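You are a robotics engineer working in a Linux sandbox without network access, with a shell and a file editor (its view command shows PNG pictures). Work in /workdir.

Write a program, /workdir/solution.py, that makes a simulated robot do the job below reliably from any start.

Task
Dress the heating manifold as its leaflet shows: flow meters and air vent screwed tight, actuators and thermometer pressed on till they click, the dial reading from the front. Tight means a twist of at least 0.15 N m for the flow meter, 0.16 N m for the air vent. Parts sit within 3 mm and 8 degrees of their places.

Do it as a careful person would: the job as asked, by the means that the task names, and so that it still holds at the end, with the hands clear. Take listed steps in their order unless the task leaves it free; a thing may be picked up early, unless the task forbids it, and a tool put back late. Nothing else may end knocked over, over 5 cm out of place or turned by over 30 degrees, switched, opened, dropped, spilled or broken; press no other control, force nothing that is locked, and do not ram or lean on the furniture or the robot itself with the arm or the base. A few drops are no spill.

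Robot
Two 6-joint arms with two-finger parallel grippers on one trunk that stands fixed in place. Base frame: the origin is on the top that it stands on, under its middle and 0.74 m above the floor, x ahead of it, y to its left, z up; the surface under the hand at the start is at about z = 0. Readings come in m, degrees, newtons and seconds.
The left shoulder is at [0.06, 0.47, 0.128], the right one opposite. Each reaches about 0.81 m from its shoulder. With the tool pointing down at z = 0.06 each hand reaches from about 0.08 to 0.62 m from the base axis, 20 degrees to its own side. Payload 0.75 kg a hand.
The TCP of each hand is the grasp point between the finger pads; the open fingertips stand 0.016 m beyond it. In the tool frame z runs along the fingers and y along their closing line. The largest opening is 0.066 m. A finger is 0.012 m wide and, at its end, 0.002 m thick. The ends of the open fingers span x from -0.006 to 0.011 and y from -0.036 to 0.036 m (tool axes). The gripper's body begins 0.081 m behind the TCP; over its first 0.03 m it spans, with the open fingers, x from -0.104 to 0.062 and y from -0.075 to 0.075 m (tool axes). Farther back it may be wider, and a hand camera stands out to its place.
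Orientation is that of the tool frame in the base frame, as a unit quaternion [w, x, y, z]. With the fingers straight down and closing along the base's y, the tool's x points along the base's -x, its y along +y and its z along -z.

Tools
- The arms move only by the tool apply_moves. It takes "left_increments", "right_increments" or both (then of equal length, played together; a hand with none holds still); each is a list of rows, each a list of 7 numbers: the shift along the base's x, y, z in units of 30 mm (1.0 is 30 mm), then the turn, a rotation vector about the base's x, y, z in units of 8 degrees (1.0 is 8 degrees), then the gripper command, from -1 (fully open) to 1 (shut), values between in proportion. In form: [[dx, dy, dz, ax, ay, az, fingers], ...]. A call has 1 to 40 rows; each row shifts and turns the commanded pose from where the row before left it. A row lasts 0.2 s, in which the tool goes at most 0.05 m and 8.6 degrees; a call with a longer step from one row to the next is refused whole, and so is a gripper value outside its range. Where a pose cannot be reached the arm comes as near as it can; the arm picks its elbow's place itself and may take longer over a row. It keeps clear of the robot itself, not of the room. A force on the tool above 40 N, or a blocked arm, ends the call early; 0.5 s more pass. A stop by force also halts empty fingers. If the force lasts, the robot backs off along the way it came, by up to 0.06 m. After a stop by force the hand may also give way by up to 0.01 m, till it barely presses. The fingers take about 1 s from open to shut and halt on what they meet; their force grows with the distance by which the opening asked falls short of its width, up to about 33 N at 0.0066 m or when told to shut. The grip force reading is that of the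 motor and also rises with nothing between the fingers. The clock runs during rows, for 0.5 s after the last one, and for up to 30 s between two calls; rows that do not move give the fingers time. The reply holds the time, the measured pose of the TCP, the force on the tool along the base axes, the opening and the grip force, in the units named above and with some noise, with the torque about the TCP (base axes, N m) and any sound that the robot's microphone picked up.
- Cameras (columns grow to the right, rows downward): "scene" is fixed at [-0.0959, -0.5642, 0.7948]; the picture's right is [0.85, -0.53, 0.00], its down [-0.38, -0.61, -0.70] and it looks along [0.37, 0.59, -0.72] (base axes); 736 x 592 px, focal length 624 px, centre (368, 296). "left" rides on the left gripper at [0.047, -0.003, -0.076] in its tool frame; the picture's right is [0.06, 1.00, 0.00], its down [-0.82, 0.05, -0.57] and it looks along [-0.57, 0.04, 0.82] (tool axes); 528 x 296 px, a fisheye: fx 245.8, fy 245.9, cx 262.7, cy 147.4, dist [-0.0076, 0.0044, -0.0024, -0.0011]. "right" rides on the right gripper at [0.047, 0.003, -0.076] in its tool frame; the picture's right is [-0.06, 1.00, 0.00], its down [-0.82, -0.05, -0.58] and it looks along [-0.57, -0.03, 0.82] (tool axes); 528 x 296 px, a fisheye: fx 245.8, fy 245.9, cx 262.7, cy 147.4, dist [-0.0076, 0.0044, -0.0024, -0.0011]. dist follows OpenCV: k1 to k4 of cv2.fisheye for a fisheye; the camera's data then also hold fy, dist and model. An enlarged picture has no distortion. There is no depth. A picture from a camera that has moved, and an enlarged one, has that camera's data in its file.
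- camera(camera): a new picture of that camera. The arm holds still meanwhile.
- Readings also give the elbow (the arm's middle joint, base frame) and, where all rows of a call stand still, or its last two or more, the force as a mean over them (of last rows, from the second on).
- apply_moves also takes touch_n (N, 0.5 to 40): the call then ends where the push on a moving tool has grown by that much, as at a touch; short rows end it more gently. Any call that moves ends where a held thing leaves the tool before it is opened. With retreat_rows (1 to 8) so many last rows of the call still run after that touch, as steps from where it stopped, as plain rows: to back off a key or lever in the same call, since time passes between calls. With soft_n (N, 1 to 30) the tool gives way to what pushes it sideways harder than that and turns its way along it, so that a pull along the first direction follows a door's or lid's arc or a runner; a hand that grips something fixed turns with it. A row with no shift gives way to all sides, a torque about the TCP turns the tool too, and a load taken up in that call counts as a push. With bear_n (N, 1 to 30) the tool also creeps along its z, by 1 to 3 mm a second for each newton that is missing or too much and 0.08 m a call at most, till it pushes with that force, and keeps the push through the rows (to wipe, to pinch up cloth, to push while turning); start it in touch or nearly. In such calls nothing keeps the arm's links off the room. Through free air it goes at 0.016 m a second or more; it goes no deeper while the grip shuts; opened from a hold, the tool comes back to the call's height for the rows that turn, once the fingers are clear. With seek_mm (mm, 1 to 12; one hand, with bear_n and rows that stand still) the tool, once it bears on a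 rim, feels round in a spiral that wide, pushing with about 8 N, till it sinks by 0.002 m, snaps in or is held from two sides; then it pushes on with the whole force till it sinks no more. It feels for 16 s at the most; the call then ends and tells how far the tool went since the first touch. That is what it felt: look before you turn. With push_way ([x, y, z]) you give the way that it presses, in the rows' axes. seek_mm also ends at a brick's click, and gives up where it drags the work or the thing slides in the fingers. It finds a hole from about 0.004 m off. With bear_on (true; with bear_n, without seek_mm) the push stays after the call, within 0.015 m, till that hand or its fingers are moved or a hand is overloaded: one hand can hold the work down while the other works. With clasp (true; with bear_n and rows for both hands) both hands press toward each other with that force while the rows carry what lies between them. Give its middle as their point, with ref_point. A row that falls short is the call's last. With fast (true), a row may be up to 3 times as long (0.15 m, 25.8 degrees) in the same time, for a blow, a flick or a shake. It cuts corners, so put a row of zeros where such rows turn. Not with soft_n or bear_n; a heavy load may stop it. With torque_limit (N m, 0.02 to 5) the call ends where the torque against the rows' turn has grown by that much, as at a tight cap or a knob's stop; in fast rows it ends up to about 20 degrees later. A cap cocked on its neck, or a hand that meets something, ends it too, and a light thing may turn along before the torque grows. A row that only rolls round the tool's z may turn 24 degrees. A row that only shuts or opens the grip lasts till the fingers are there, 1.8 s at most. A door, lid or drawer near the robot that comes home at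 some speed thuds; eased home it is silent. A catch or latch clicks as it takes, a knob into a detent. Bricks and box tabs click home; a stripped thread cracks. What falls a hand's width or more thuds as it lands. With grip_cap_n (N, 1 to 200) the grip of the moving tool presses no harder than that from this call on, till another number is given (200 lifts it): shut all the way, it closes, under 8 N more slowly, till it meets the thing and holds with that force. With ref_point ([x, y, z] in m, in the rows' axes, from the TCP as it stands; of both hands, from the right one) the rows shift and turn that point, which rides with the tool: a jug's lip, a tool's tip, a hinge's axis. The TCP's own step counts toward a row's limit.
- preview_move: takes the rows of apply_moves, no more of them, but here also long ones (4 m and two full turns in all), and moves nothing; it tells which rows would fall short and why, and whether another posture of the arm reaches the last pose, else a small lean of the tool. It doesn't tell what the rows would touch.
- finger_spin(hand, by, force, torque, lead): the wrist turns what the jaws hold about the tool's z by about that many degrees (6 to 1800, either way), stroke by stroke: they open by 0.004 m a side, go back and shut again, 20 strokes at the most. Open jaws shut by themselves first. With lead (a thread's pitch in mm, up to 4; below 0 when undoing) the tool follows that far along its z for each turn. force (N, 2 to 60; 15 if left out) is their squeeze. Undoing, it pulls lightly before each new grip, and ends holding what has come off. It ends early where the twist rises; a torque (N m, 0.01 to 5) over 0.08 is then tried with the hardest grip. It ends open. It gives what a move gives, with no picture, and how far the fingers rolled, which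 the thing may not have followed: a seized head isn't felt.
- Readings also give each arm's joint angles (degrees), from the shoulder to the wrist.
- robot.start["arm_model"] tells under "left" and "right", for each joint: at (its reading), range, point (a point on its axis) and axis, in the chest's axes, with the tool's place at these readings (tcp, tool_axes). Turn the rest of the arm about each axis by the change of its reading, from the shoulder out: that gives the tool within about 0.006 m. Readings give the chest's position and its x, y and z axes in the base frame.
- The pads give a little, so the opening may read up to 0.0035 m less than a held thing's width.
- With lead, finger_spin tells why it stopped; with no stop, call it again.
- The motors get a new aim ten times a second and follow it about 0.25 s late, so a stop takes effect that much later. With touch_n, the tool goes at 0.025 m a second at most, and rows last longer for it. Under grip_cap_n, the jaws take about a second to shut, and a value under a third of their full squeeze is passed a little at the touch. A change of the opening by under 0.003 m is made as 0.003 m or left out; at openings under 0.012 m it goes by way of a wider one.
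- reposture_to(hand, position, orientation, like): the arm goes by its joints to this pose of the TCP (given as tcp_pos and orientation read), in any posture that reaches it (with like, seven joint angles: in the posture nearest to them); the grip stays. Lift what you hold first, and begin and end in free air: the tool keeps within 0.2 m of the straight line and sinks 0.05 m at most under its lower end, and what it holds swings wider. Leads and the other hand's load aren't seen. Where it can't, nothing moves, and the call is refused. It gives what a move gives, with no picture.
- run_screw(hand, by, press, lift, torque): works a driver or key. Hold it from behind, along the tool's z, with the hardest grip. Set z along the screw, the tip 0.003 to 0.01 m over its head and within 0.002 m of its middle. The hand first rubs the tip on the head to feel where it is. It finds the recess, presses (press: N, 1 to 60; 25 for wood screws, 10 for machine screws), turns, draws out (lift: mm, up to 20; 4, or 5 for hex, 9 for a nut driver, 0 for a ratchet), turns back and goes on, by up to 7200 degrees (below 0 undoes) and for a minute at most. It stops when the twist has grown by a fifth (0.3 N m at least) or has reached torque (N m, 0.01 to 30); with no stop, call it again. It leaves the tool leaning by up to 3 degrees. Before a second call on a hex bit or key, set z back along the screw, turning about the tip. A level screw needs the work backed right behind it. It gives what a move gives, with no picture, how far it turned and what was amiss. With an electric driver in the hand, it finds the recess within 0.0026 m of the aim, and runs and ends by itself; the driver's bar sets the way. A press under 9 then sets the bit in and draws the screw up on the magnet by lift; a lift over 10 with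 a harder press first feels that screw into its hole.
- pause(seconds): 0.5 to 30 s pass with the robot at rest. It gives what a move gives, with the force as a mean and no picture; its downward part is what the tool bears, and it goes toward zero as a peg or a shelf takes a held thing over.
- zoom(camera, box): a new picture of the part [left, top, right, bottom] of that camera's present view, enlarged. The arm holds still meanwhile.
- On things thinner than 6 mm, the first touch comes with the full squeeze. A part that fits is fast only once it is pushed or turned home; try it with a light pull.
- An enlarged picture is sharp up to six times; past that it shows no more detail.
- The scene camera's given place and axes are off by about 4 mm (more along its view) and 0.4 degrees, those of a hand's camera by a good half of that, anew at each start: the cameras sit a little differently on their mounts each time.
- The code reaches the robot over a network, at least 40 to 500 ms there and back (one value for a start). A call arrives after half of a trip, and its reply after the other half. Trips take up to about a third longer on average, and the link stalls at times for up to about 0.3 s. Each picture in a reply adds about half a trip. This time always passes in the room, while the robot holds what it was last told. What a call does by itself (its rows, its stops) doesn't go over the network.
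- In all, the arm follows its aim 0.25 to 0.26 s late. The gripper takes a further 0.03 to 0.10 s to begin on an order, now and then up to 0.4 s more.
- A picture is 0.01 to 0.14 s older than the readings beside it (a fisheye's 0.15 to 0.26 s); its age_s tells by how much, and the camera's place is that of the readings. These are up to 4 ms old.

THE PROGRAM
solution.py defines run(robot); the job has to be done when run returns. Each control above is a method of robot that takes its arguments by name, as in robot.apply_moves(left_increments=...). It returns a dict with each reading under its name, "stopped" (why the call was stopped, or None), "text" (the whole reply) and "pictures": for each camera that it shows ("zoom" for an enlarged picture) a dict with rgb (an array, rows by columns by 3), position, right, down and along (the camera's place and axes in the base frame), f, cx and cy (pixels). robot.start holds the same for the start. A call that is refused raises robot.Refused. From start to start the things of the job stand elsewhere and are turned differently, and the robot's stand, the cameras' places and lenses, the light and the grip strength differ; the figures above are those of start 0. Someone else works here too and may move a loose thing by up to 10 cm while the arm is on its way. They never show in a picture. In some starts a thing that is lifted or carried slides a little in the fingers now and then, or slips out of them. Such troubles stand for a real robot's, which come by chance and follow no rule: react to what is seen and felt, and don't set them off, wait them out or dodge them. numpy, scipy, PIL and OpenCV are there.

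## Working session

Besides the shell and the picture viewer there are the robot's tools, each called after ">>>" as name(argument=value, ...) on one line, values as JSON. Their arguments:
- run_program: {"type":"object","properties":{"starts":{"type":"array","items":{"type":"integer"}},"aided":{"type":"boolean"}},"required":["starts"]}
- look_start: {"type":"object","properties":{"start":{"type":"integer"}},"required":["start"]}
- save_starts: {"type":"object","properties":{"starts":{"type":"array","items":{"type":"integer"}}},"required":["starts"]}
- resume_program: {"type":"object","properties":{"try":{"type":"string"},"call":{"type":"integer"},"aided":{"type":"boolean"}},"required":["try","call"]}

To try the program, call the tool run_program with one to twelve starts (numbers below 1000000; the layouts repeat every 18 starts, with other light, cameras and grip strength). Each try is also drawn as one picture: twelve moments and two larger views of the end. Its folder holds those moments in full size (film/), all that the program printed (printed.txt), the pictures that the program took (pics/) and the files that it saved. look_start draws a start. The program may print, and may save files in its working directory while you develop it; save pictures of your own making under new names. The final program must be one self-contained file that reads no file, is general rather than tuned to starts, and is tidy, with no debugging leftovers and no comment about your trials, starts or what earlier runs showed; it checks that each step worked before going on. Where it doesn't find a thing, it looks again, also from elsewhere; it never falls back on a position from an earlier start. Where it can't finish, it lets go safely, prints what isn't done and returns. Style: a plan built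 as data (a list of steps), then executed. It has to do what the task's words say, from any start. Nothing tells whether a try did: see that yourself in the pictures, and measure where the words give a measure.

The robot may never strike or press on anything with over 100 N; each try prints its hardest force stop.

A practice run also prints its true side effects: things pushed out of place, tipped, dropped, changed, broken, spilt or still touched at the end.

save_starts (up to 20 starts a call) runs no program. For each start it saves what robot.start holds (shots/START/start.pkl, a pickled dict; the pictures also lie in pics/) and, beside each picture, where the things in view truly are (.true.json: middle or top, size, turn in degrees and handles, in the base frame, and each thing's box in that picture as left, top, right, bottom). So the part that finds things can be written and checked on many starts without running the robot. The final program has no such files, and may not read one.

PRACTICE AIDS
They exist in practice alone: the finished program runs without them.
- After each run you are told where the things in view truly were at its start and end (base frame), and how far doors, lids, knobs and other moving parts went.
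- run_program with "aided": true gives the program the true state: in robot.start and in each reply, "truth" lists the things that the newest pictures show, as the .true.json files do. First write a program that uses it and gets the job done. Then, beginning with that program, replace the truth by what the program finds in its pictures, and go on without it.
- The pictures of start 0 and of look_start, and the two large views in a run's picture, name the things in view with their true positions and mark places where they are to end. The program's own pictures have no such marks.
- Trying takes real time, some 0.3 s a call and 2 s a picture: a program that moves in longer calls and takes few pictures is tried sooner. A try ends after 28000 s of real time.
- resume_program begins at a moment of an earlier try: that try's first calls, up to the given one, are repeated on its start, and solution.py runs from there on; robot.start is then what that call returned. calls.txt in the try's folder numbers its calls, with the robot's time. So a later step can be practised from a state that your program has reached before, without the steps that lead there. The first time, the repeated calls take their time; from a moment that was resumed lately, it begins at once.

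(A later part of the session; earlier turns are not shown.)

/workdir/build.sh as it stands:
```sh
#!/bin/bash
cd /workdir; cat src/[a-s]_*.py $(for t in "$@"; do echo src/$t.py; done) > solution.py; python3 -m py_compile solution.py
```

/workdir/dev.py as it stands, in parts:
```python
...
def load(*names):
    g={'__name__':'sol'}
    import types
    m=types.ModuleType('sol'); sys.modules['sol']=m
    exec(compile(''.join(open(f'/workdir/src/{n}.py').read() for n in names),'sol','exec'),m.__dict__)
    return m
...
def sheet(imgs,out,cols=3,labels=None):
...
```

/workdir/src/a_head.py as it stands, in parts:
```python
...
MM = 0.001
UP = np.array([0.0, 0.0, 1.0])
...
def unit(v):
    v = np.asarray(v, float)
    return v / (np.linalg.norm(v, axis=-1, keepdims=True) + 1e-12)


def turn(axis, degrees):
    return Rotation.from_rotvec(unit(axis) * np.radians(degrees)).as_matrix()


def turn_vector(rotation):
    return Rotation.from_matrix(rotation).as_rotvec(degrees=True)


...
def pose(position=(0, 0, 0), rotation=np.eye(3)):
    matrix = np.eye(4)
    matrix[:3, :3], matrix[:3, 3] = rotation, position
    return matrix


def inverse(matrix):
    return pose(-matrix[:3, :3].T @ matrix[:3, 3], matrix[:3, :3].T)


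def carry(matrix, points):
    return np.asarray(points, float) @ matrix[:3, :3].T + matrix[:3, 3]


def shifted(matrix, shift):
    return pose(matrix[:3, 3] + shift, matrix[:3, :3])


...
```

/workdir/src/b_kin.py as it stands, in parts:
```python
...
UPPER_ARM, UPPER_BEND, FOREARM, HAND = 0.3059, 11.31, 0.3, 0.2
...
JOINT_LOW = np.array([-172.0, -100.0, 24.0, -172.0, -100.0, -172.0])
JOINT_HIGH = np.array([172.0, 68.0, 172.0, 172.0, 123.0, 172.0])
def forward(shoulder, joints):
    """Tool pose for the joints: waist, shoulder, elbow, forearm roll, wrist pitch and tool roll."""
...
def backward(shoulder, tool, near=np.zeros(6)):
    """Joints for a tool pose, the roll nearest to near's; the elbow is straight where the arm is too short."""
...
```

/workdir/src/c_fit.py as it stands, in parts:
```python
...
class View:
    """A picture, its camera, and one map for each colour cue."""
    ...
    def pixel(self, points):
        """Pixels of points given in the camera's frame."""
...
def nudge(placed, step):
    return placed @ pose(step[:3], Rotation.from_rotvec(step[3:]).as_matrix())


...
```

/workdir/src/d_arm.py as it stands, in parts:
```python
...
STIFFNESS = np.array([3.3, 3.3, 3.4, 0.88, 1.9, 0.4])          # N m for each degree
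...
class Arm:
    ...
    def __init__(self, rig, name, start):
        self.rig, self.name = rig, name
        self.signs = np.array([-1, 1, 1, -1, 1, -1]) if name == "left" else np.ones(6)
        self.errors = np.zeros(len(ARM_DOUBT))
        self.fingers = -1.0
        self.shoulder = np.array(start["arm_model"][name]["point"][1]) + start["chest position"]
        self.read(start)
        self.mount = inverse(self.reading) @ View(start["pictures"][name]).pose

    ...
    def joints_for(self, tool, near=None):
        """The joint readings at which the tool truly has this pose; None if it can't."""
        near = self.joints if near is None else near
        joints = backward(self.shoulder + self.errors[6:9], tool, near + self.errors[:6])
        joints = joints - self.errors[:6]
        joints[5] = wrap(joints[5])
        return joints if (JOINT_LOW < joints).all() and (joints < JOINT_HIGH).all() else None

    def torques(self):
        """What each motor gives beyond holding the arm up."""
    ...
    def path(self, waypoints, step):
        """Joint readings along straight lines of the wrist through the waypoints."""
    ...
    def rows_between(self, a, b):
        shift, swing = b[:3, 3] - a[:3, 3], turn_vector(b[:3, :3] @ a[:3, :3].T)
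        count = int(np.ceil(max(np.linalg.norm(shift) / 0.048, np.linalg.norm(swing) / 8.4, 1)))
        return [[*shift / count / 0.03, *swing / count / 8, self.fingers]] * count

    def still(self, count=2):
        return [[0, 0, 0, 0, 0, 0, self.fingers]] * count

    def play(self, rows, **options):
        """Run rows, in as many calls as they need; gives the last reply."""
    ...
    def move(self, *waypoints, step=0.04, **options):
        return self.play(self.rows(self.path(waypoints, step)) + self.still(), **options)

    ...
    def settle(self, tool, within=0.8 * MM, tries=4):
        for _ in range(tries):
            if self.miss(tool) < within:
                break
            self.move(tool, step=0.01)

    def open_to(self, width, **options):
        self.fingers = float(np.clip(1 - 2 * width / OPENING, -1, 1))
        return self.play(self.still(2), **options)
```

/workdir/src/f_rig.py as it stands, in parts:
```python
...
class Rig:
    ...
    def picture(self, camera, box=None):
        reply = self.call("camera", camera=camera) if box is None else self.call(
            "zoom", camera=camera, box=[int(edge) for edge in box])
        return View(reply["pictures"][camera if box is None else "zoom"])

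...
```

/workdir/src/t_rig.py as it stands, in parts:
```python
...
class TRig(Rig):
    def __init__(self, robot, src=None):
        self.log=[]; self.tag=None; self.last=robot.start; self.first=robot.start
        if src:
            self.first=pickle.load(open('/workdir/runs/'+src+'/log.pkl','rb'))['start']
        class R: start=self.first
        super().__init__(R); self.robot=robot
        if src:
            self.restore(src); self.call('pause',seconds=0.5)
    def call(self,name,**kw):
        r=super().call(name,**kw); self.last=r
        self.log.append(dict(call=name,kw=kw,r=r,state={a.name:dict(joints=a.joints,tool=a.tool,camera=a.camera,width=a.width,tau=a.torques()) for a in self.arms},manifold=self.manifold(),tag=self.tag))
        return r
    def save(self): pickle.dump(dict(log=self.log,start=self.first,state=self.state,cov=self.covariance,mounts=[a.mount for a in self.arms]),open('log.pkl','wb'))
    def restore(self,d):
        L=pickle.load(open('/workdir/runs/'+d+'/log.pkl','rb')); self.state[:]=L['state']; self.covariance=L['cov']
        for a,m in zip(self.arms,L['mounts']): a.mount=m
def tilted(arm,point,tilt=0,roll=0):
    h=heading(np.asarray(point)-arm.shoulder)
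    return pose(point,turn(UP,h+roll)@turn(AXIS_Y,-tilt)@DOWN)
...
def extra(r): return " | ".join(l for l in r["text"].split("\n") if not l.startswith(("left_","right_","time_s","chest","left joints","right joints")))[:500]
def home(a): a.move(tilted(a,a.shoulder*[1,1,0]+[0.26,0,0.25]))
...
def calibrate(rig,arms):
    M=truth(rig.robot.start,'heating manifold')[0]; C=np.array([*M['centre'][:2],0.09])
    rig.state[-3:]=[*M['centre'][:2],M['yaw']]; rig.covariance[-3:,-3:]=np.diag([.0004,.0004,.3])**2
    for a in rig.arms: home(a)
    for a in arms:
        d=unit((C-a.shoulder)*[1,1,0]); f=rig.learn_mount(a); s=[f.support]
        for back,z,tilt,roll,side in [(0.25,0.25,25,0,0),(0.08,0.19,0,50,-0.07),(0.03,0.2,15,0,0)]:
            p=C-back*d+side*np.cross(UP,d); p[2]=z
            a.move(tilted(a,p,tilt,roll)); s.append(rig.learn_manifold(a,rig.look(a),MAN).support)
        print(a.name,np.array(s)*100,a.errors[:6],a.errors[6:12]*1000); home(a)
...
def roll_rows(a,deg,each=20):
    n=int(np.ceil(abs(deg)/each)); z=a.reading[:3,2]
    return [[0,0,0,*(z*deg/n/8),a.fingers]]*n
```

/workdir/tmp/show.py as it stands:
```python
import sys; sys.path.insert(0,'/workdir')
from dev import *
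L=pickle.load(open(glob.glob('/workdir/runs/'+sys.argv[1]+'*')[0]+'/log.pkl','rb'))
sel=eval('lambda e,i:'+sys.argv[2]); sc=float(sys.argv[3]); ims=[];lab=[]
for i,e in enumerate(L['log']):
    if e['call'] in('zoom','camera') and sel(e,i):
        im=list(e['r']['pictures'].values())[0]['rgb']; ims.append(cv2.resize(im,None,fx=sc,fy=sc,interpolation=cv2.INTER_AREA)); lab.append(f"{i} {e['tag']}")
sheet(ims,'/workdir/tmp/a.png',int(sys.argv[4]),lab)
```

```bash
cd /workdir
cat > src/t8.py <<'E'
def run(robot):
    rig=TRig(robot); a=rig.right; D=[]
    try:
        for arm in rig.arms: home(arm)
        def quat(R): x,y,z,w=Rotation.from_matrix(R).as_quat(); return [w,x,y,z]
        T=tilted(a,a.shoulder*[1,1,0]+[0.3,0.05,0.22])
        r=rig.call('reposture_to',hand='right',position=T[:3,3].tolist(),orientation=quat(T[:3,:3])); print(extra(r),(T-a.reading)[:3,3]*1000,a.joints,a.torques()/STIFFNESS)
        S=dict(C=T,q=backward(a.shoulder,T,a.joints)); print(S['q']-a.joints)
        def go(q,n=1,still=1,tag=''):
            rows=[]
            for k in range(1,n+1):
                C=forward(a.shoulder,S['q']+(q-S['q'])*k/n); rows+=a.rows_between(S['C'],C); S['C']=C
            S['q']=q; r=a.play(rows+a.still(still)); D.append((tag,q.copy(),a.joints.copy(),a.torques(),r['time_s'],np.array(r['right_joint angles'])))
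        for reach,z,tilt in ((0.25,0.2,0),(0.35,0.15,0),(0.45,0.15,0),(0.53,0.17,0),(0.62,0.17,30)):
            q0=backward(a.shoulder,tilted(a,a.shoulder*[1,1,0]+[reach*0.98,-0.2*reach,z],tilt),a.joints); go(q0,12,2,'go')
            pat=np.array([1,1,-1,1,1,1.])
            for s,n in ((1,9),(-1,18),(1,14)):
                for k in range(n): go(S['q']+0.25*s*pat,1,1,f'{reach} {s}')
            rig.call('pause',seconds=5); D.append(('pause',S['q'].copy(),a.joints.copy(),a.torques(),0,0))
    finally: rig.save(); pickle.dump(D,open('D.pkl','wb'))
E
./build.sh t_rig t8
```

```text
(no output)
```

>>> run_program(starts=[12], aided=true)

```text
start 12: the program ran to its end; ended at 269 s after 218 calls; force stops 0; side effects: none; picture: runs/014_start12/film.png
truly, at the start (base frame, m): heating manifold middle [0.325, -0.005, 0.061], turned -90.0 degrees; adapter ring middle [0.146, 0.065, 0.008], turned 144.0 degrees; adapter ring middle [0.216, 0.421, 0.015], turned 7.0 degrees; adapter ring middle [0.182, 0.256, 0.013], turned 152.0 degrees; actuator middle [0.386, 0.374, 0.03], turned -134.0 degrees; actuator middle [0.385, 0.275, 0.036], turned -90.0 degrees; actuator middle [0.385, 0.2, 0.036], turned -90.0 degrees; flow meter middle [0.395, -0.23, 0.049], turned -90.0 degrees; flow meter middle [0.395, -0.29, 0.049], turned -90.0 degrees; flow meter middle [0.395, -0.35, 0.049], turned -90.0 degrees; air vent middle [0.285, -0.24, 0.046], turned -90.0 degrees; dial thermometer middle [0.285, -0.33, 0.03], turned -90.0 degrees; manifold kit board middle [0.345, -0.005, 0.017], turned -90.0 degrees; manifold leaflet middle [0.642, 0.059, 0.133], turned -97.0 degrees
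truly, at the end (base frame, m): heating manifold middle [0.325, -0.005, 0.061], turned -90.0 degrees; adapter ring middle [0.146, 0.065, 0.008], turned 144.0 degrees; adapter ring middle [0.216, 0.421, 0.015], turned 7.0 degrees; adapter ring middle [0.182, 0.256, 0.013], turned 152.0 degrees; actuator middle [0.386, 0.374, 0.03], turned -134.0 degrees; actuator middle [0.385, 0.275, 0.036], turned -90.0 degrees; actuator middle [0.385, 0.2, 0.036], turned -90.0 degrees; flow meter middle [0.395, -0.23, 0.049], turned -90.0 degrees; flow meter middle [0.395, -0.29, 0.049], turned -90.0 degrees; flow meter middle [0.395, -0.35, 0.049], turned -90.0 degrees; air vent middle [0.285, -0.24, 0.046], turned -90.0 degrees; dial thermometer middle [0.285, -0.33, 0.03], turned -90.0 degrees; wax tin middle [0.23, 0.635, 0.01], turned -90.0 degrees; yellow carton middle [0.265, 0.715, 0.009], turned -84.0 degrees; brown mailer right inner wall middle [0.103, 0.709, 0.002], turned to 0.0 degrees (shut 90.0, open 0.0); brown mailer right lid wing middle [0.276, 0.796, 0.002], turned to 0.0 degrees (shut 90.0, open 0.0)
truly, parts that move: brown mailer right inner wall turns from 90 (shut) to 0 (open) degrees: 0 at the start, 0 to 0 on the way, 0 at the end; brown mailer right lid wing turns from 90 (shut) to 0 (open) degrees: 0 at the start, 0 to 0 on the way, 0 at the end
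 [4.1 0.9 4.9] [  9.4 -10.5 104.1  -0.   87.4  -0.3] [ 0.1  0.5 -0.3 -0.1 -0.2  0.1]
[ 0.   0.1 -1.   0.  -0.1  0.3]
```

```bash
cd /workdir; cat > tmp/plot.py <<'E'
import numpy as np, cv2
COLS=[(255,0,0),(0,160,0),(0,0,255),(200,150,0),(200,0,200),(0,170,170),(0,0,0)]
def plot(series,w=900,h=220,ylim=None,title='',xs=None,lines=True):
    im=np.full((h,w,3),255,np.uint8)
    al=np.concatenate([np.asarray(s,float) for s in series]); lo,hi=ylim or (np.nanmin(al),np.nanmax(al)); hi+=1e-9
    X=[np.arange(len(s)) if xs is None else np.asarray(xs[k] if np.ndim(xs[0]) else xs,float) for k,s in enumerate(series)]
    x0,x1=min(x.min() for x in X),max(x.max() for x in X)
    fy=lambda y:int(h-14-(y-lo)/(hi-lo)*(h-28)); fx=lambda x:int(40+(x-x0)/(x1-x0+1e-9)*(w-50))
    def ticks(a,b):
        st=10**np.floor(np.log10((b-a)/4)); st*=next(m for m in (1,2,5,10) if (b-a)/st/m<9); return np.arange(np.ceil(a/st)*st,b+1e-9,st)
    for y in ticks(lo,hi): cv2.line(im,(40,fy(y)),(w,fy(y)),(225,225,225)); cv2.putText(im,'%g'%round(y,4),(0,fy(y)+4),0,.38,(0,0,0))
    for x in ticks(x0,x1): cv2.line(im,(fx(x),0),(fx(x),h-12),(235,235,235)); cv2.putText(im,'%g'%round(x,4),(fx(x)-8,h-2),0,.35,(0,0,0))
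    for k,s in enumerate(series):
        p=np.array([(fx(x),fy(y)) for x,y in zip(X[k],s) if np.isfinite(y)])
        if lines: cv2.polylines(im,[p],False,COLS[k%7],1,cv2.LINE_AA)
        for q in p: cv2.circle(im,tuple(int(v) for v in q),2,COLS[k%7],-1)
    cv2.putText(im,title,(45,12),0,.45,(0,0,0)); return im
E
python3 - <<'E'
import sys; sys.path[:0]=['/workdir','/workdir/tmp']
from dev import *; from plot import plot
D=pickle.load(open('runs/014_start12/D.pkl','rb'))
qc=np.array([d[1] for d in D]);q=np.array([d[2] for d in D]);tau=np.array([d[3] for d in D])
K=np.array([3.3,3.3,3.4,0.88,1.9,0.4])
sheet([plot([(qc-q)[:,j],tau[:,j]/K[j]],1500,190,title=f'joint {j}') for j in range(6)],'tmp/a.png',1)
E
```

```text
(no output)
```

View /workdir/tmp/a.png

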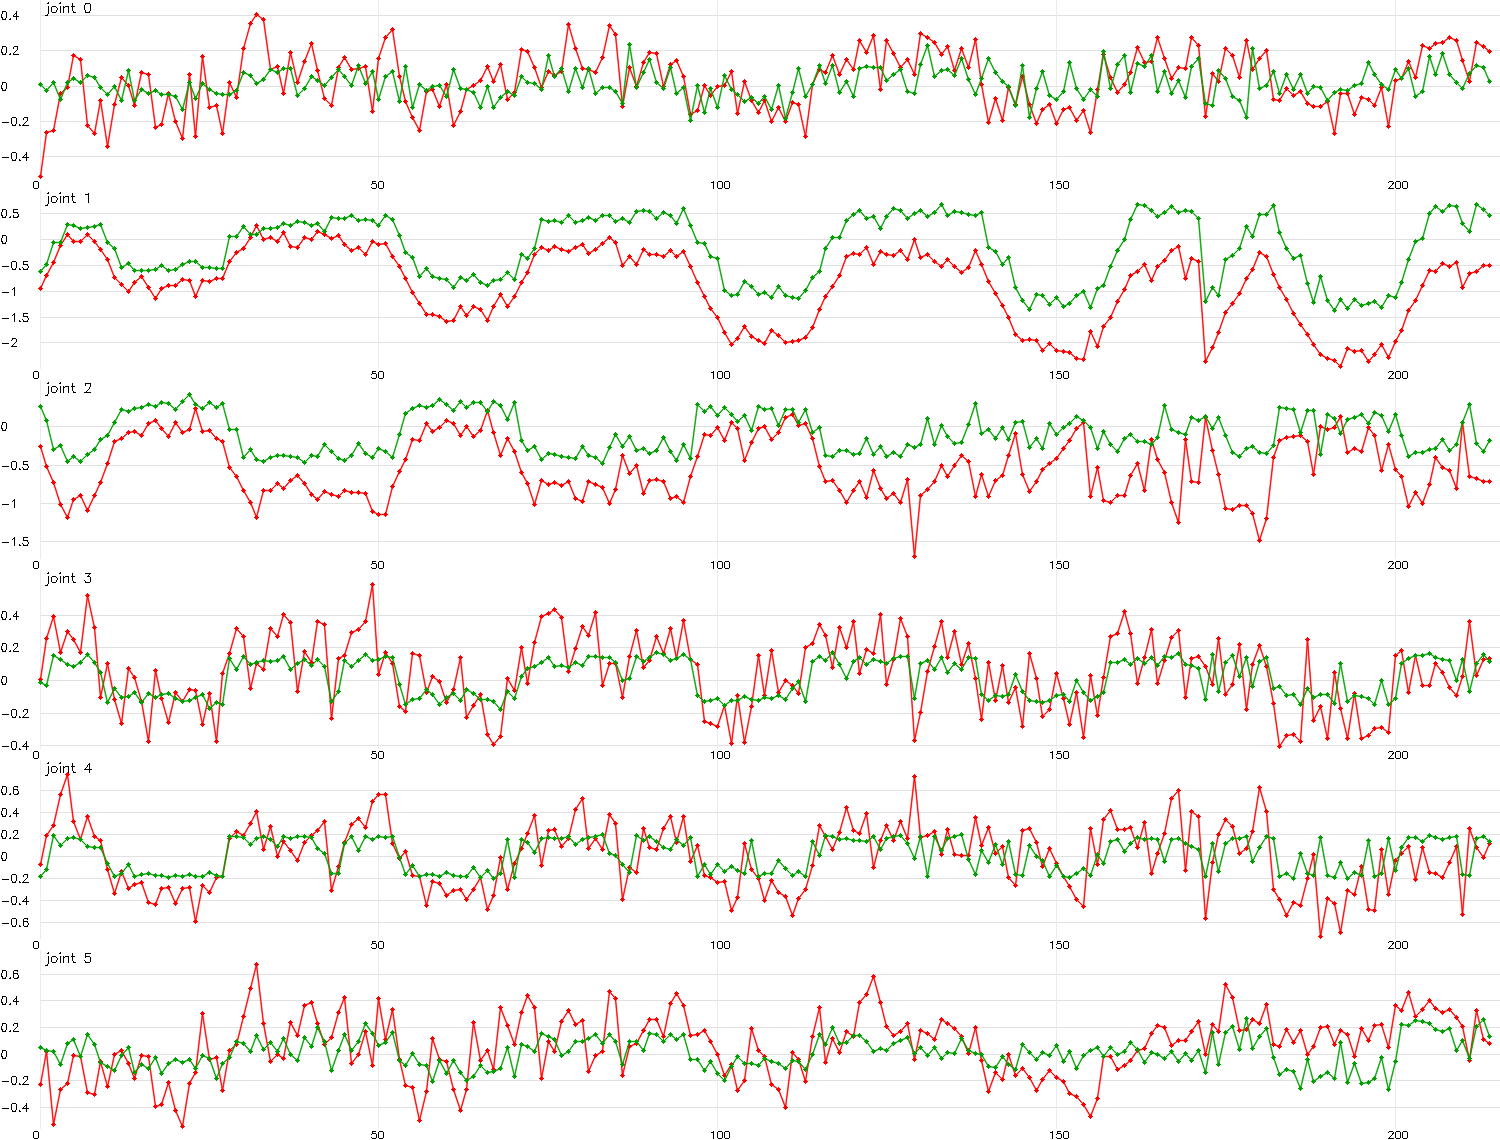

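```bash
cd /workdir
python3 tmp/show.py 011 "e['tag'] and e['call']=='camera'" 1.3 2; python3 - <<'E'
from PIL import Image
im=Image.open('/workdir/tmp/a.png'); print(im.size); im.crop((0,0,im.size[0],770)).save('/workdir/tmp/a.png')
E
```

```text
(1372, 1540)
```

View /workdir/tmp/a.png

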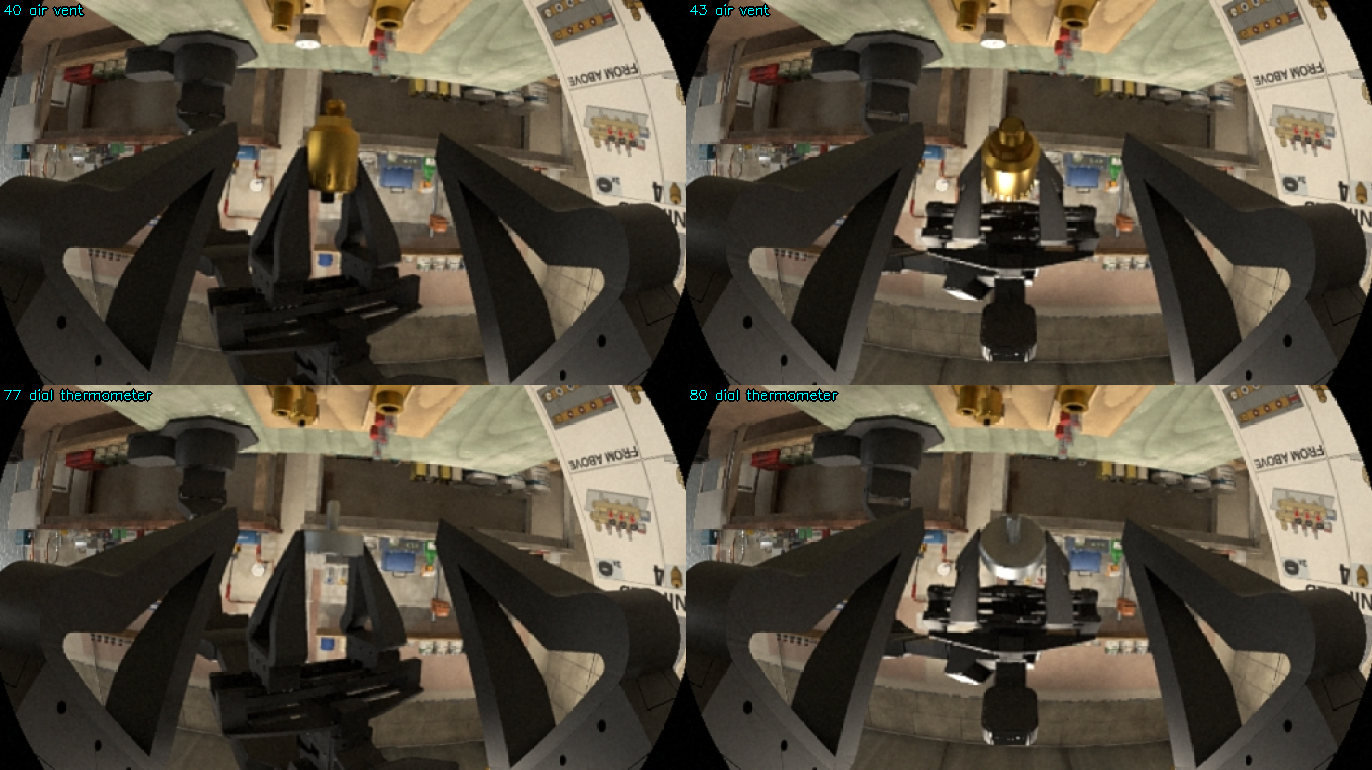

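```bash
cd /workdir; cat > src/t9.py <<'E'
def run(robot):
    rig=TRig(robot); a=rig.left
    try:
        calibrate(rig,[a])
        v=rig.picture('scene'); P=np.array([0.3,0.2,0.25]); d=unit(v.pose[:3,3]-P-[0,0,0.06]); z=unit(-UP+d*(d@UP))
        for k,w in ((0,0.066),(90,0.066),(90,0.03),(180,0.066),(270,0.066),(315,0.04)):
            R=turn(z,k)@np.column_stack([np.cross(d,z),d,z]); T=pose(P,R)
            if a.joints_for(T) is None: print('no',k); continue
            a.move(T); a.settle(T); a.open_to(w); rig.tag=f'{k} {w}'
            c=v.pixel(carry(inverse(v.pose),carry(T,[0,0,-0.08]))); rig.picture('scene',[c[0]-75,c[1]-75,c[0]+75,c[1]+75])
    finally: rig.save()
E
./build.sh t_rig t9
```

```text
(no output)
```

>>> run_program(starts=[0], aided=true)

```text
start 0: the program ran to its end; ended at 62 s after 38 calls; force stops 0; side effects: none; picture: runs/015_start0/film.png
truly, at the start (base frame, m): heating manifold middle [0.313, 0.009, 0.061], turned -18.0 degrees; adapter ring middle [0.292, 0.401, 0.017], turned -63.0 degrees; adapter ring middle [0.29, 0.229, 0.017], turned -40.0 degrees; adapter ring middle [0.193, 0.355, 0.015], turned -178.0 degrees; actuator middle [0.392, 0.392, 0.03], turned 131.0 degrees; actuator middle [0.387, 0.274, 0.036], turned -91.0 degrees; actuator middle [0.386, 0.199, 0.036], turned -91.0 degrees; flow meter middle [0.391, -0.231, 0.049], turned -91.0 degrees; flow meter middle [0.391, -0.291, 0.049], turned -91.0 degrees; flow meter middle [0.39, -0.351, 0.049], turned -91.0 degrees; air vent middle [0.281, -0.24, 0.046], turned -91.0 degrees; dial thermometer middle [0.28, -0.33, 0.03], turned -91.0 degrees; manifold kit board middle [0.344, -0.005, 0.017], turned -91.0 degrees; manifold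 leaflet middle [0.623, 0.086, 0.133], turned -90.0 degrees
truly, at the end (base frame, m): heating manifold middle [0.313, 0.009, 0.061], turned -18.0 degrees; adapter ring middle [0.292, 0.401, 0.017], turned -63.0 degrees; adapter ring middle [0.29, 0.229, 0.017], turned -40.0 degrees; adapter ring middle [0.193, 0.355, 0.015], turned -178.0 degrees; actuator middle [0.392, 0.392, 0.03], turned 131.0 degrees; actuator middle [0.387, 0.274, 0.036], turned -91.0 degrees; actuator middle [0.386, 0.199, 0.036], turned -91.0 degrees; flow meter middle [0.391, -0.231, 0.049], turned -91.0 degrees; flow meter middle [0.391, -0.291, 0.049], turned -91.0 degrees; flow meter middle [0.39, -0.351, 0.049], turned -91.0 degrees; air vent middle [0.281, -0.24, 0.046], turned -91.0 degrees; dial thermometer middle [0.28, -0.33, 0.03], turned -91.0 degrees; manifold kit board middle [0.344, -0.005, 0.017], turned -91.0 degrees; manifold leaflet middle [0.623, 0.086, 0.133], turned -90.0 degrees
truly, parts that move: brown mailer right inner wall turns from 90 (shut) to 0 (open) degrees: 0 at the start, 0 to 0 on the way, 0 at the end; brown mailer right lid wing turns from 90 (shut) to 0 (open) degrees: 0 at the start, 0 to 0 on the way, 0 at the end
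left [100.   86.9  73.2  86.3] [-0.9  0.3 -0.1  2.3 -0.6  4. ] [-0.6 -1.2 -0.1  0.1 -1.8  0.2]
no 0
```

```bash
cd /workdir; cat > tmp/hand.py <<'E'
import sys; sys.path.insert(0,'/workdir')
from dev import *
S=load('a_head','b_kin','c_fit','d_arm','e_parts','f_rig'); globals().update({k:v for k,v in S.__dict__.items() if not k.startswith('__')})
L=pickle.load(open('runs/015_start0/log.pkl','rb')); ims=[];lab=[]
for e in L['log']:
    if e['call']=='zoom' and e['tag']:
        v=View(e['r']['pictures']['zoom']); T=e['state']['left']['tool']; d=T[:3,:3].T@unit(v.pose[:3,3]-T[:3,3])
        side=np.array([1.,0,0]) if abs(d[1])>0.6 else np.array([0,1.,0])
        s=2.6; X,Z=np.meshgrid(np.arange(-120,120,1/s),np.arange(-200,35,1/s))
        P=carry(T,(X[...,None]*side+Z[...,None]*UP)*MM)
        im=cv2.remap(v.rgb,v.pixel(carry(inverse(v.pose),P)).astype(np.float32),None,cv2.INTER_CUBIC)
        im=(255*(im/255.)**0.55).astype(np.uint8)
        for k in range(-200,35,20): y=int((k+200)*s); im[y,::5]=(0,255,255); cv2.putText(im,str(k),(0,y-2),0,.4,(255,0,0))
        for k in range(-120,120,20): x=int((k+120)*s); im[::5,x]=(0,255,255); cv2.putText(im,str(k),(x-8,im.shape[0]-4),0,.4,(255,0,0))
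        ims.append(im); lab.append(e['tag']+str(side)+str(d.round(2)))
sheet(ims,'tmp/a.png',3,lab)
E
python3 tmp/hand.py
```

```text
(no output)
```

View /workdir/tmp/a.png

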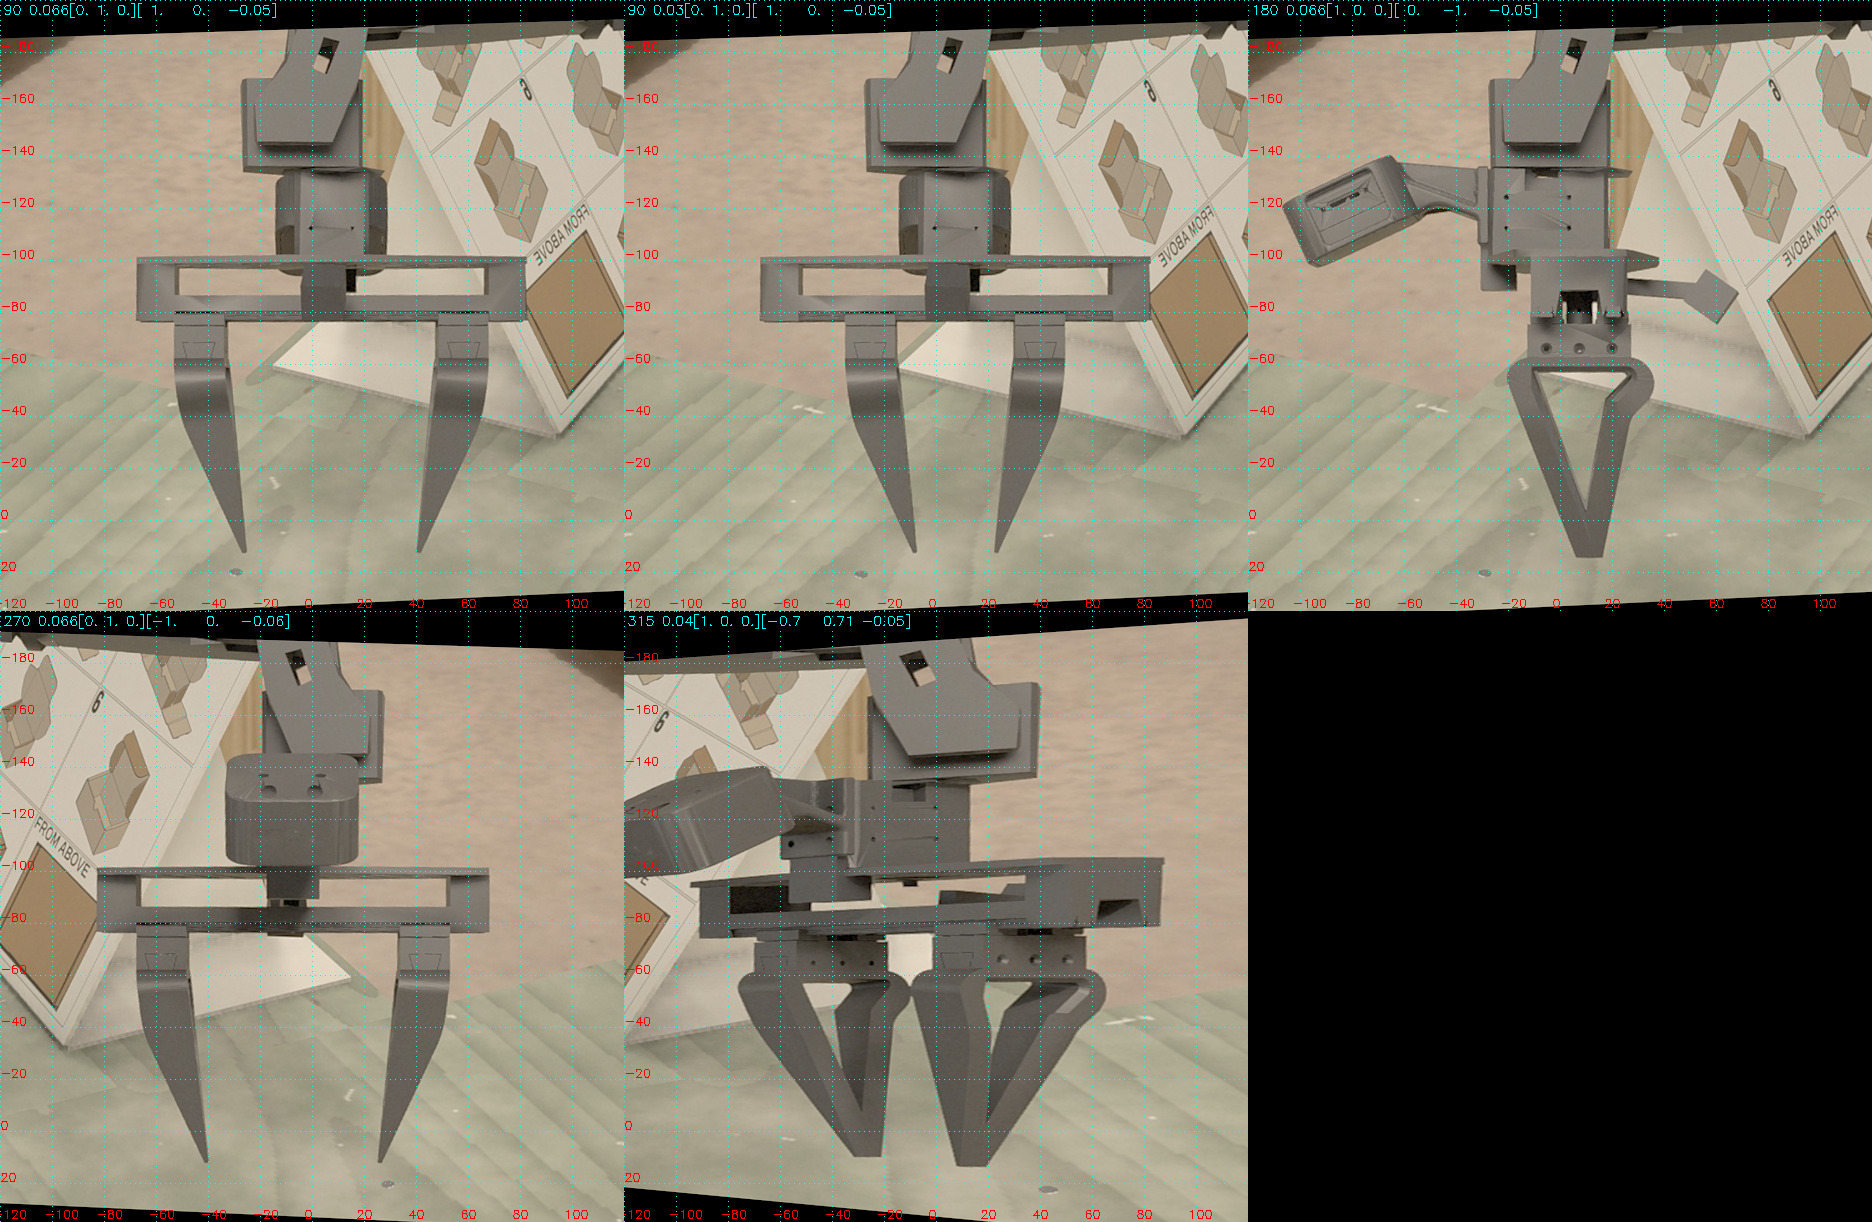

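```bash
cd /workdir
python3 - <<'E'
import sys; sys.path[:0]=['/workdir','/workdir/tmp']
from dev import *
S=load('a_head','b_kin'); globals().update({k:v for k,v in S.__dict__.items() if not k.startswith('__')})
D=pickle.load(open('runs/014_start12/D.pkl','rb'))
def grav(q):
    e=UPPER_ARM*np.sin(np.radians(q[1]+UPPER_BEND)); w=e+FOREARM*np.sin(np.radians(q[1]+q[2])); T=forward(np.zeros(3),[0,*q[1:]]); h=w+0.09*T[0,2]
    return 9.81*np.array([0.85*e+0.4*w+0.85*h,0.4*(w-e)+0.85*(h-e),0.85*(h-w)])
for r in ('0.25','0.35','0.45','0.53','0.62'):
    for s in ('-1','1'):
        d=[x for x in D if x[0]==f'{r} {s}'][-6 if s=='1' else -9:]
        print(r,s,grav(d[0][2]),np.mean([x[1]-x[2] for x in d],0),np.mean([x[3] for x in d],0))
E
```

```text
0.25 -1 [ 2.71  3.64 -0.01] [-0.12 -0.84 -0.04 -0.14 -0.31 -0.17] [-0.14 -1.74  1.02 -0.11 -0.33 -0.03]
0.25 1 [ 2.64  3.65 -0.01] [ 0.11  0.01 -0.78  0.22  0.12  0.22] [ 0.12  1.01 -1.35  0.1   0.3   0.03]
0.35 -1 [ 4.86  3.51 -0.02] [ 0.   -1.3  -0.11 -0.16 -0.26  0.  ] [-0.17 -2.52  0.93 -0.1  -0.24 -0.05]
0.35 1 [ 4.79  3.52 -0.01] [ 0.17 -0.12 -0.86  0.21  0.28  0.14] [ 0.07  1.33 -1.25  0.11  0.27  0.05]
0.45 -1 [ 6.9   3.59 -0.03] [-0.15 -1.92 -0.01  0.01 -0.31 -0.1 ] [-0.2  -3.43  0.55 -0.08 -0.2  -0.03]
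0.45 1 [ 6.79  3.62 -0.01] [ 0.17 -0.28 -0.85  0.21  0.2   0.32] [ 0.28  1.48 -1.06  0.11  0.3   0.02]
0.53 -1 [ 8.57  3.63 -0.03] [-0.15 -2.12 -0.37 -0.15 -0.13 -0.27] [-0.04 -3.79 -0.14 -0.08 -0.23 -0.  ]
0.53 1 [ 8.48  3.63 -0.01] [ 0.16 -0.4  -0.69  0.12  0.28  0.14] [ 0.04  1.77  0.04  0.11  0.2  -0.01]
0.62 -1 [8.71 4.02 0.35] [-0.11 -2.23 -0.19 -0.24 -0.34  0.13] [ 0.04 -4.08  0.28 -0.07 -0.16 -0.06]
0.62 1 [8.61 4.04 0.36] [ 0.2  -0.61 -0.56  0.07 -0.02  0.2 ] [ 0.2   1.66 -0.41  0.06  0.12  0.05]
```

```bash
cd /workdir; cp src/d_arm.py src/old_d_arm.txt; cat > src/d_arm.py <<'E'
# ---------------------------------------------------------------- the arms

STIFFNESS = np.array([3.3, 3.3, 3.4, 0.88, 1.9, 0.4])          # N m for each degree
SAG = np.array([0, 0.155, 0.125, 0, 0.3, 0])                   # degrees for each N m of the arm's weight
DRAG = np.array([0.13, 0.235, 0.13, 0.17, 0.24, 0.17])         # degrees that friction takes without a load
OPENING = 66 * MM
# How far off an arm may be: joint zeros (degrees), its foot (m), its camera's place (m) and axes (rad).
ARM_DOUBT = np.array([1.5, 1.0, 1.0, 3.0, 2.0, 2.0, *[2.5 * MM] * 6, *[0.005] * 3])


class Setback(Exception):
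    """A step did not go as it should."""


def friction_band(joints):
    """How far each joint's command leads it when it stands freely, and how much more it takes to move it."""
    elbow = UPPER_ARM * np.sin(np.radians(joints[1] + UPPER_BEND))
    wrist = elbow + FOREARM * np.sin(np.radians(joints[1] + joints[2]))
    hand = wrist + 0.09 * np.sin(np.radians(joints[1] + joints[2] + joints[4]))
    weight = np.array([0, 8.3 * (elbow + hand) + 3.9 * wrist, 3.9 * (wrist - elbow) + 8.3 * (hand - elbow),
                       0, 8.3 * (hand - wrist), 0])
    return -SAG * weight, DRAG + 0.075 * np.abs(weight)


class Arm:
    """One arm: its readings, where its tool truly is, and moves that make up for sag and friction."""

    def __init__(self, rig, name, start):
        self.rig, self.name = rig, name
        self.signs = np.array([-1, 1, 1, -1, 1, -1]) if name == "left" else np.ones(6)
        self.errors, self.bias = np.zeros(len(ARM_DOUBT)), np.zeros(6)
        self.fingers = -1.0
        self.shoulder = np.array(start["arm_model"][name]["point"][1]) + start["chest position"]
        self.read(start)
        self.command = self.reading
        self.mount = inverse(self.reading) @ View(start["pictures"][name]).pose

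    def read(self, reply):
        w, x, y, z = reply[self.name + "_orientation"]
        self.reading = pose(reply[self.name + "_tcp_pos"], Rotation.from_quat([x, y, z, w]).as_matrix())
        self.joints = np.array(reply[self.name + "_joint angles"])[[0, 1, 3, 4, 5, 6]] * self.signs
        self.joints = backward(self.shoulder, self.reading, self.joints)
        self.width = reply[self.name + "_width"]
        self.squeeze = reply[self.name + "_finger_force"]
        self.force = np.array(reply[self.name + "_wrist_force"])
        self.moment = np.array(reply[self.name + "_moment"])

    @property
    def tool(self):
        return self.true_tool(self.errors)

    @property
    def camera(self):
        return self.tool @ self.true_mount(self.errors)

    def true_tool(self, errors):
        return forward(self.shoulder + errors[6:9], self.joints + errors[:6])

    def true_mount(self, errors):
        return nudge(self.mount, errors[9:])

    def joints_for(self, tool):
        """The joint readings at which the tool truly has this pose; None if it can't."""
        joints = backward(self.shoulder + self.errors[6:9], tool) - self.errors[:6]
        return joints if (JOINT_LOW < joints).all() and (joints < JOINT_HIGH).all() else None

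    def torques(self):
        """What each motor gives beyond holding the arm up."""
        wrench = np.concatenate([self.force, self.moment])
        here = forward(self.shoulder, self.joints) @ pose((0, 0, -HAND))
        slopes = []
        for step in np.eye(6) * 0.01:
            there = forward(self.shoulder, self.joints + step) @ pose((0, 0, -HAND))
            slopes.append(np.concatenate([np.degrees(there[:3, 3] - here[:3, 3]),
                                          turn_vector(there[:3, :3] @ here[:3, :3].T)]) / 0.01)
        return -np.array(slopes) @ wrench

    def lead(self):
        return backward(self.shoulder, self.command, self.joints) - self.joints

    def restate(self):
        """Name the command outright, so that it is known exactly."""
        self.command = forward(self.shoulder, self.joints + friction_band(self.joints)[0])
        x, y, z, w = Rotation.from_matrix(self.command[:3, :3]).as_quat()
        self.rig.call("reposture_to", hand=self.name, position=self.command[:3, 3].tolist(), orientation=[w, x, y, z])

    def path(self, waypoints, step):
        """Joint readings along straight lines of the wrist through the waypoints, slowing down at the end."""
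        path = [self.joints]
        for number, tool in enumerate(waypoints, 1):
            start, end = path[-1], self.joints_for(tool)
            if end is None:
                raise Setback(f"the {self.name} arm can't reach {tool[:3, 3].round(3)}")
            a, b = (forward(self.shoulder, joints) @ pose((0, 0, -HAND)) for joints in (start, end))
            length = np.linalg.norm(b[:3, 3] - a[:3, 3])
            swing = np.abs(end - start)[3:].max() / 7 + abs(end[0] - start[0]) / 12
            count = int(np.ceil(max(length / step, swing, 1)))
            shares = list(np.arange(1, count + 1) / count)
            while number == len(waypoints) and length * (1 - ([0] + shares)[-2]) > 4 * MM:
                shares.insert(-1, 0.4 * ([0] + shares)[-2] + 0.6)
            for share in shares:
                joints = start + share * (end - start)
                wrist = pose(a[:3, 3] + share * (b[:3, 3] - a[:3, 3]), forward(self.shoulder, joints)[:3, :3])
                path.append(backward(self.shoulder, wrist @ pose((0, 0, HAND)), joints))
        return path

    def rows_to(self, commands):
        """Rows that take the command through these poses."""
        rows = []
        for a, b in zip([self.command, *commands], commands):
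            shift, swing = b[:3, 3] - a[:3, 3], turn_vector(b[:3, :3] @ a[:3, :3].T)
            count = int(np.ceil(max(np.linalg.norm(shift) / 0.048, np.linalg.norm(swing) / 8.4, 1)))
            rows += [[*shift / count / 0.03, *swing / count / 8, self.fingers]] * count
        return rows

    def still(self, count=2):
        return [[0, 0, 0, 0, 0, 0, self.fingers]] * count

    def play(self, rows, **options):
        """Run rows, in as many calls as they need, and keep track of the command; gives the last reply."""
        for first in range(0, len(rows), 40):
            some = np.array(rows[first:first + 40], float)
            reply = self.rig.call("apply_moves", **{self.name + "_increments": some.tolist()}, **options)
            for row in some:
                swing = Rotation.from_rotvec(8 * row[3:6], degrees=True).as_matrix()
                self.command = pose(self.command[:3, 3] + 0.03 * row[:3], swing @ self.command[:3, :3])
            if "out of reach" in reply["text"]:
                self.restate()
                raise Setback(f"the {self.name} arm fell short")
            if reply["stopped"]:
                self.command = self.reading
                break
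        return reply

    def move(self, *waypoints, step=0.04, **options):
        """Go through the waypoints, each joint's command leading it by what its sag and friction take."""
        path = self.path(waypoints, step)
        ways, commands = np.zeros(6), []
        for before, after in zip(path, path[1:]):
            ways = np.where(np.abs(after - before) > 0.02, np.sign(after - before), ways)
            rest, drag = friction_band(after)
            commands.append(forward(self.shoulder, after + rest + ways * drag + self.bias))
        reply = self.play(self.rows_to(commands) + self.still(), **options)
        self.last_miss = path[-1] - self.joints
        self.ways = ways
        return reply

    def miss(self, tool):
        """How far the tool is from a pose, with a degree counted as a millimetre."""
        here = self.tool
        return max(np.linalg.norm(tool[:3, 3] - here[:3, 3]),
                   np.linalg.norm(turn_vector(tool[:3, :3] @ here[:3, :3].T)) * MM)

    def settle(self, tool, within=0.8 * MM, tries=4):
        for _ in range(tries):
            if self.miss(tool) < within:
                break
            self.move(tool, step=0.01)

    def open_to(self, width, **options):
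        self.fingers = float(np.clip(1 - 2 * width / OPENING, -1, 1))
        return self.play(self.still(2), **options)


E
python3 - <<'E'
s=open('/workdir/src/t_rig.py').read()
s=s.replace("tau=a.torques())","tau=a.torques(),command=a.command)")
s=s.replace("    for a in rig.arms: home(a)\n    for a in arms:","    for a in rig.arms: a.restate(); home(a)\n    for a in arms:")
s=s.replace("n=int(np.ceil(abs(deg)/each)); z=a.reading[:3,2]","n=int(np.ceil(abs(deg)/each)); z=a.command[:3,2]")
s=s.replace("def __init__(self, robot, src=None):","def __init__(self, robot, src=None, call=None):")
s=s.replace("self.restore(src); self.call('pause',seconds=0.5)","""self.restore(src); self.call('pause',seconds=0.5)
            L=pickle.load(open('/workdir/runs/'+src+'/log.pkl','rb'))['log']
            for a in self.arms:
                a.command=L[call]['state'][a.name]['command']
                for e in L[:call]:
                    if a.name+'_increments' in e['kw']: a.fingers=e['kw'][a.name+'_increments'][-1][6]""")
open('/workdir/src/t_rig.py','w').write(s)
E
cat > src/t10.py <<'E'
def run(robot):
    rig=TRig(robot); D=[]; rng=np.random.default_rng(1)
    try:
      for arm in rig.arms: arm.restate(); home(arm)
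      for a in rig.arms:
        s=np.sign(a.shoulder[1])
        for reach,z,tilt in ((0.33,0.15,0),(0.45,0.15,0),(0.54,0.15,0),(0.62,0.17,30)):
            T=tilted(a,a.shoulder*[1,1,0]+[reach*0.75,s*0.66*reach,z],tilt)
            def go(T,tag,**k):
                a.move(T,**k); D.append((a.name,reach,tag,turn(UP,-a.joints[0])@(a.tool-T)[:3,3]*1000,a.last_miss,a.ways))
            for rep in range(3):
                go(shifted(T,[0,0,0.05]),'up'); go(shifted(T,[0,0,0.01]),'down40'); go(shifted(T,[0,0,0.01]),'s1'); go(shifted(T,[0,0,0.01]),'s2'); go(shifted(T,[0,0,0.01]),'s3')
                go(T,'down10'); go(shifted(T,[0,0,-0.003]),'down3'); go(shifted(T,[0,0,-0.006]),'down3')
        home(a)
    finally: rig.save(); pickle.dump(D,open('D.pkl','wb'))
E
./build.sh t_rig t10
```

```text
(no output)
```

>>> run_program(starts=[5], aided=true)

```text
start 5: the program crashed; ended at 91 s after 52 calls; force stops 0; side effects: none; picture: runs/016_start5/film.png
truly, at the start (base frame, m): heating manifold middle [0.322, -0.111, 0.061], turned -90.0 degrees; adapter ring middle [0.293, 0.303, 0.017], turned -169.0 degrees; adapter ring middle [0.232, 0.307, 0.017], turned 95.0 degrees; adapter ring middle [0.197, 0.09, 0.017], turned -43.0 degrees; actuator middle [0.37, 0.242, 0.03], turned 85.0 degrees; actuator middle [0.385, 0.168, 0.036], turned -90.0 degrees; actuator middle [0.384, 0.093, 0.036], turned -90.0 degrees; flow meter middle [0.391, -0.337, 0.049], turned -90.0 degrees; flow meter middle [0.39, -0.397, 0.049], turned -90.0 degrees; flow meter middle [0.39, -0.457, 0.049], turned -90.0 degrees; air vent middle [0.28, -0.346, 0.046], turned -90.0 degrees; dial thermometer middle [0.28, -0.436, 0.03], turned -90.0 degrees; manifold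 kit board middle [0.342, -0.111, 0.017], turned -90.0 degrees; manifold leaflet middle [0.643, -0.094, 0.133], turned -84.0 degrees
truly, at the end (base frame, m): heating manifold middle [0.322, -0.111, 0.061], turned -90.0 degrees; adapter ring middle [0.293, 0.303, 0.017], turned -169.0 degrees; adapter ring middle [0.232, 0.307, 0.017], turned 95.0 degrees; adapter ring middle [0.197, 0.09, 0.017], turned -43.0 degrees; actuator middle [0.37, 0.242, 0.03], turned 85.0 degrees; actuator middle [0.385, 0.168, 0.036], turned -90.0 degrees; actuator middle [0.384, 0.093, 0.036], turned -90.0 degrees; flow meter middle [0.391, -0.337, 0.049], turned -90.0 degrees; flow meter middle [0.39, -0.397, 0.049], turned -90.0 degrees; flow meter middle [0.39, -0.457, 0.049], turned -90.0 degrees; air vent middle [0.28, -0.346, 0.046], turned -90.0 degrees; dial thermometer middle [0.28, -0.436, 0.03], turned -90.0 degrees; mailer leaflet middle [0.494, 0.795, 0.133], turned -90.0 degrees; brown mailer tuck flap middle [0.357, 0.795, 0.002], turned to -0.0 degrees (shut 90.0, open 0.0); brown mailer lid middle [0.275, 0.795, 0.002], turned to -0.0 degrees (shut 90.0, open 0.0); brown mailer right lid wing middle [0.276, 0.696, 0.002], turned to 0.0 degrees (shut 90.0, open 0.0)
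truly, parts that move: brown mailer right lid wing turns from 90 (shut) to 0 (open) degrees: 0 at the start, 0 to 0 on the way, 0 at the end; brown mailer right back ear turns from 90 (shut) to 0 (open) degrees: 0 at the start, 0 to 0 on the way, 0 at the end; brown mailer lid turns from 90 (shut) to 0 (open) degrees: -0 at the start, -0 to -0 on the way, -0 at the end; brown mailer tuck flap turns from 90 (shut) to 0 (open) degrees: -0 at the start, -0 to -0 on the way, -0 at the end
Traceback (most recent call last):
  File "solution.py", line 771, in run
    go(shifted(T,[0,0,0.05]),'up'); go(shifted(T,[0,0,0.01]),'down40'); go(shifted(T,[0,0,0.01]),'s1'); go(shifted(T,[0,0,0.01]),'s2'); go(shifted(T,[0,0,0.01]),'s3')
    ~~^^^^^^^^^^^^^^^^^^^^^^^^^^^^
  File "solution.py", line 769, in go
    a.move(T,**k); D.append((a.name,reach,tag,turn(UP,-a.joints[0])@(a.tool-T)[:3,3]*1000,a.last_miss,a.ways))
    ~~~~~~^^^^^^^
  File "solution.py", line 510, in move
    path = self.path(waypoints, step)
  File "solution.py", line 466, in path
    raise Setback(f"the {self.name} arm can't reach {tool[:3, 3].round(3)}")
<run_path>.Setback: the left arm can't reach [0.5 0.8 0.2]
```

```bash
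cd /workdir; sed -i 's/\[reach\*0.75,s\*0.66\*reach,z\]/[reach*0.99,-0.12*reach,z]/; s/(0.54,0.15,0)/(0.54,0.12,0)/' src/t10.py; ./build.sh t_rig t10
```

```text
(no output)
```

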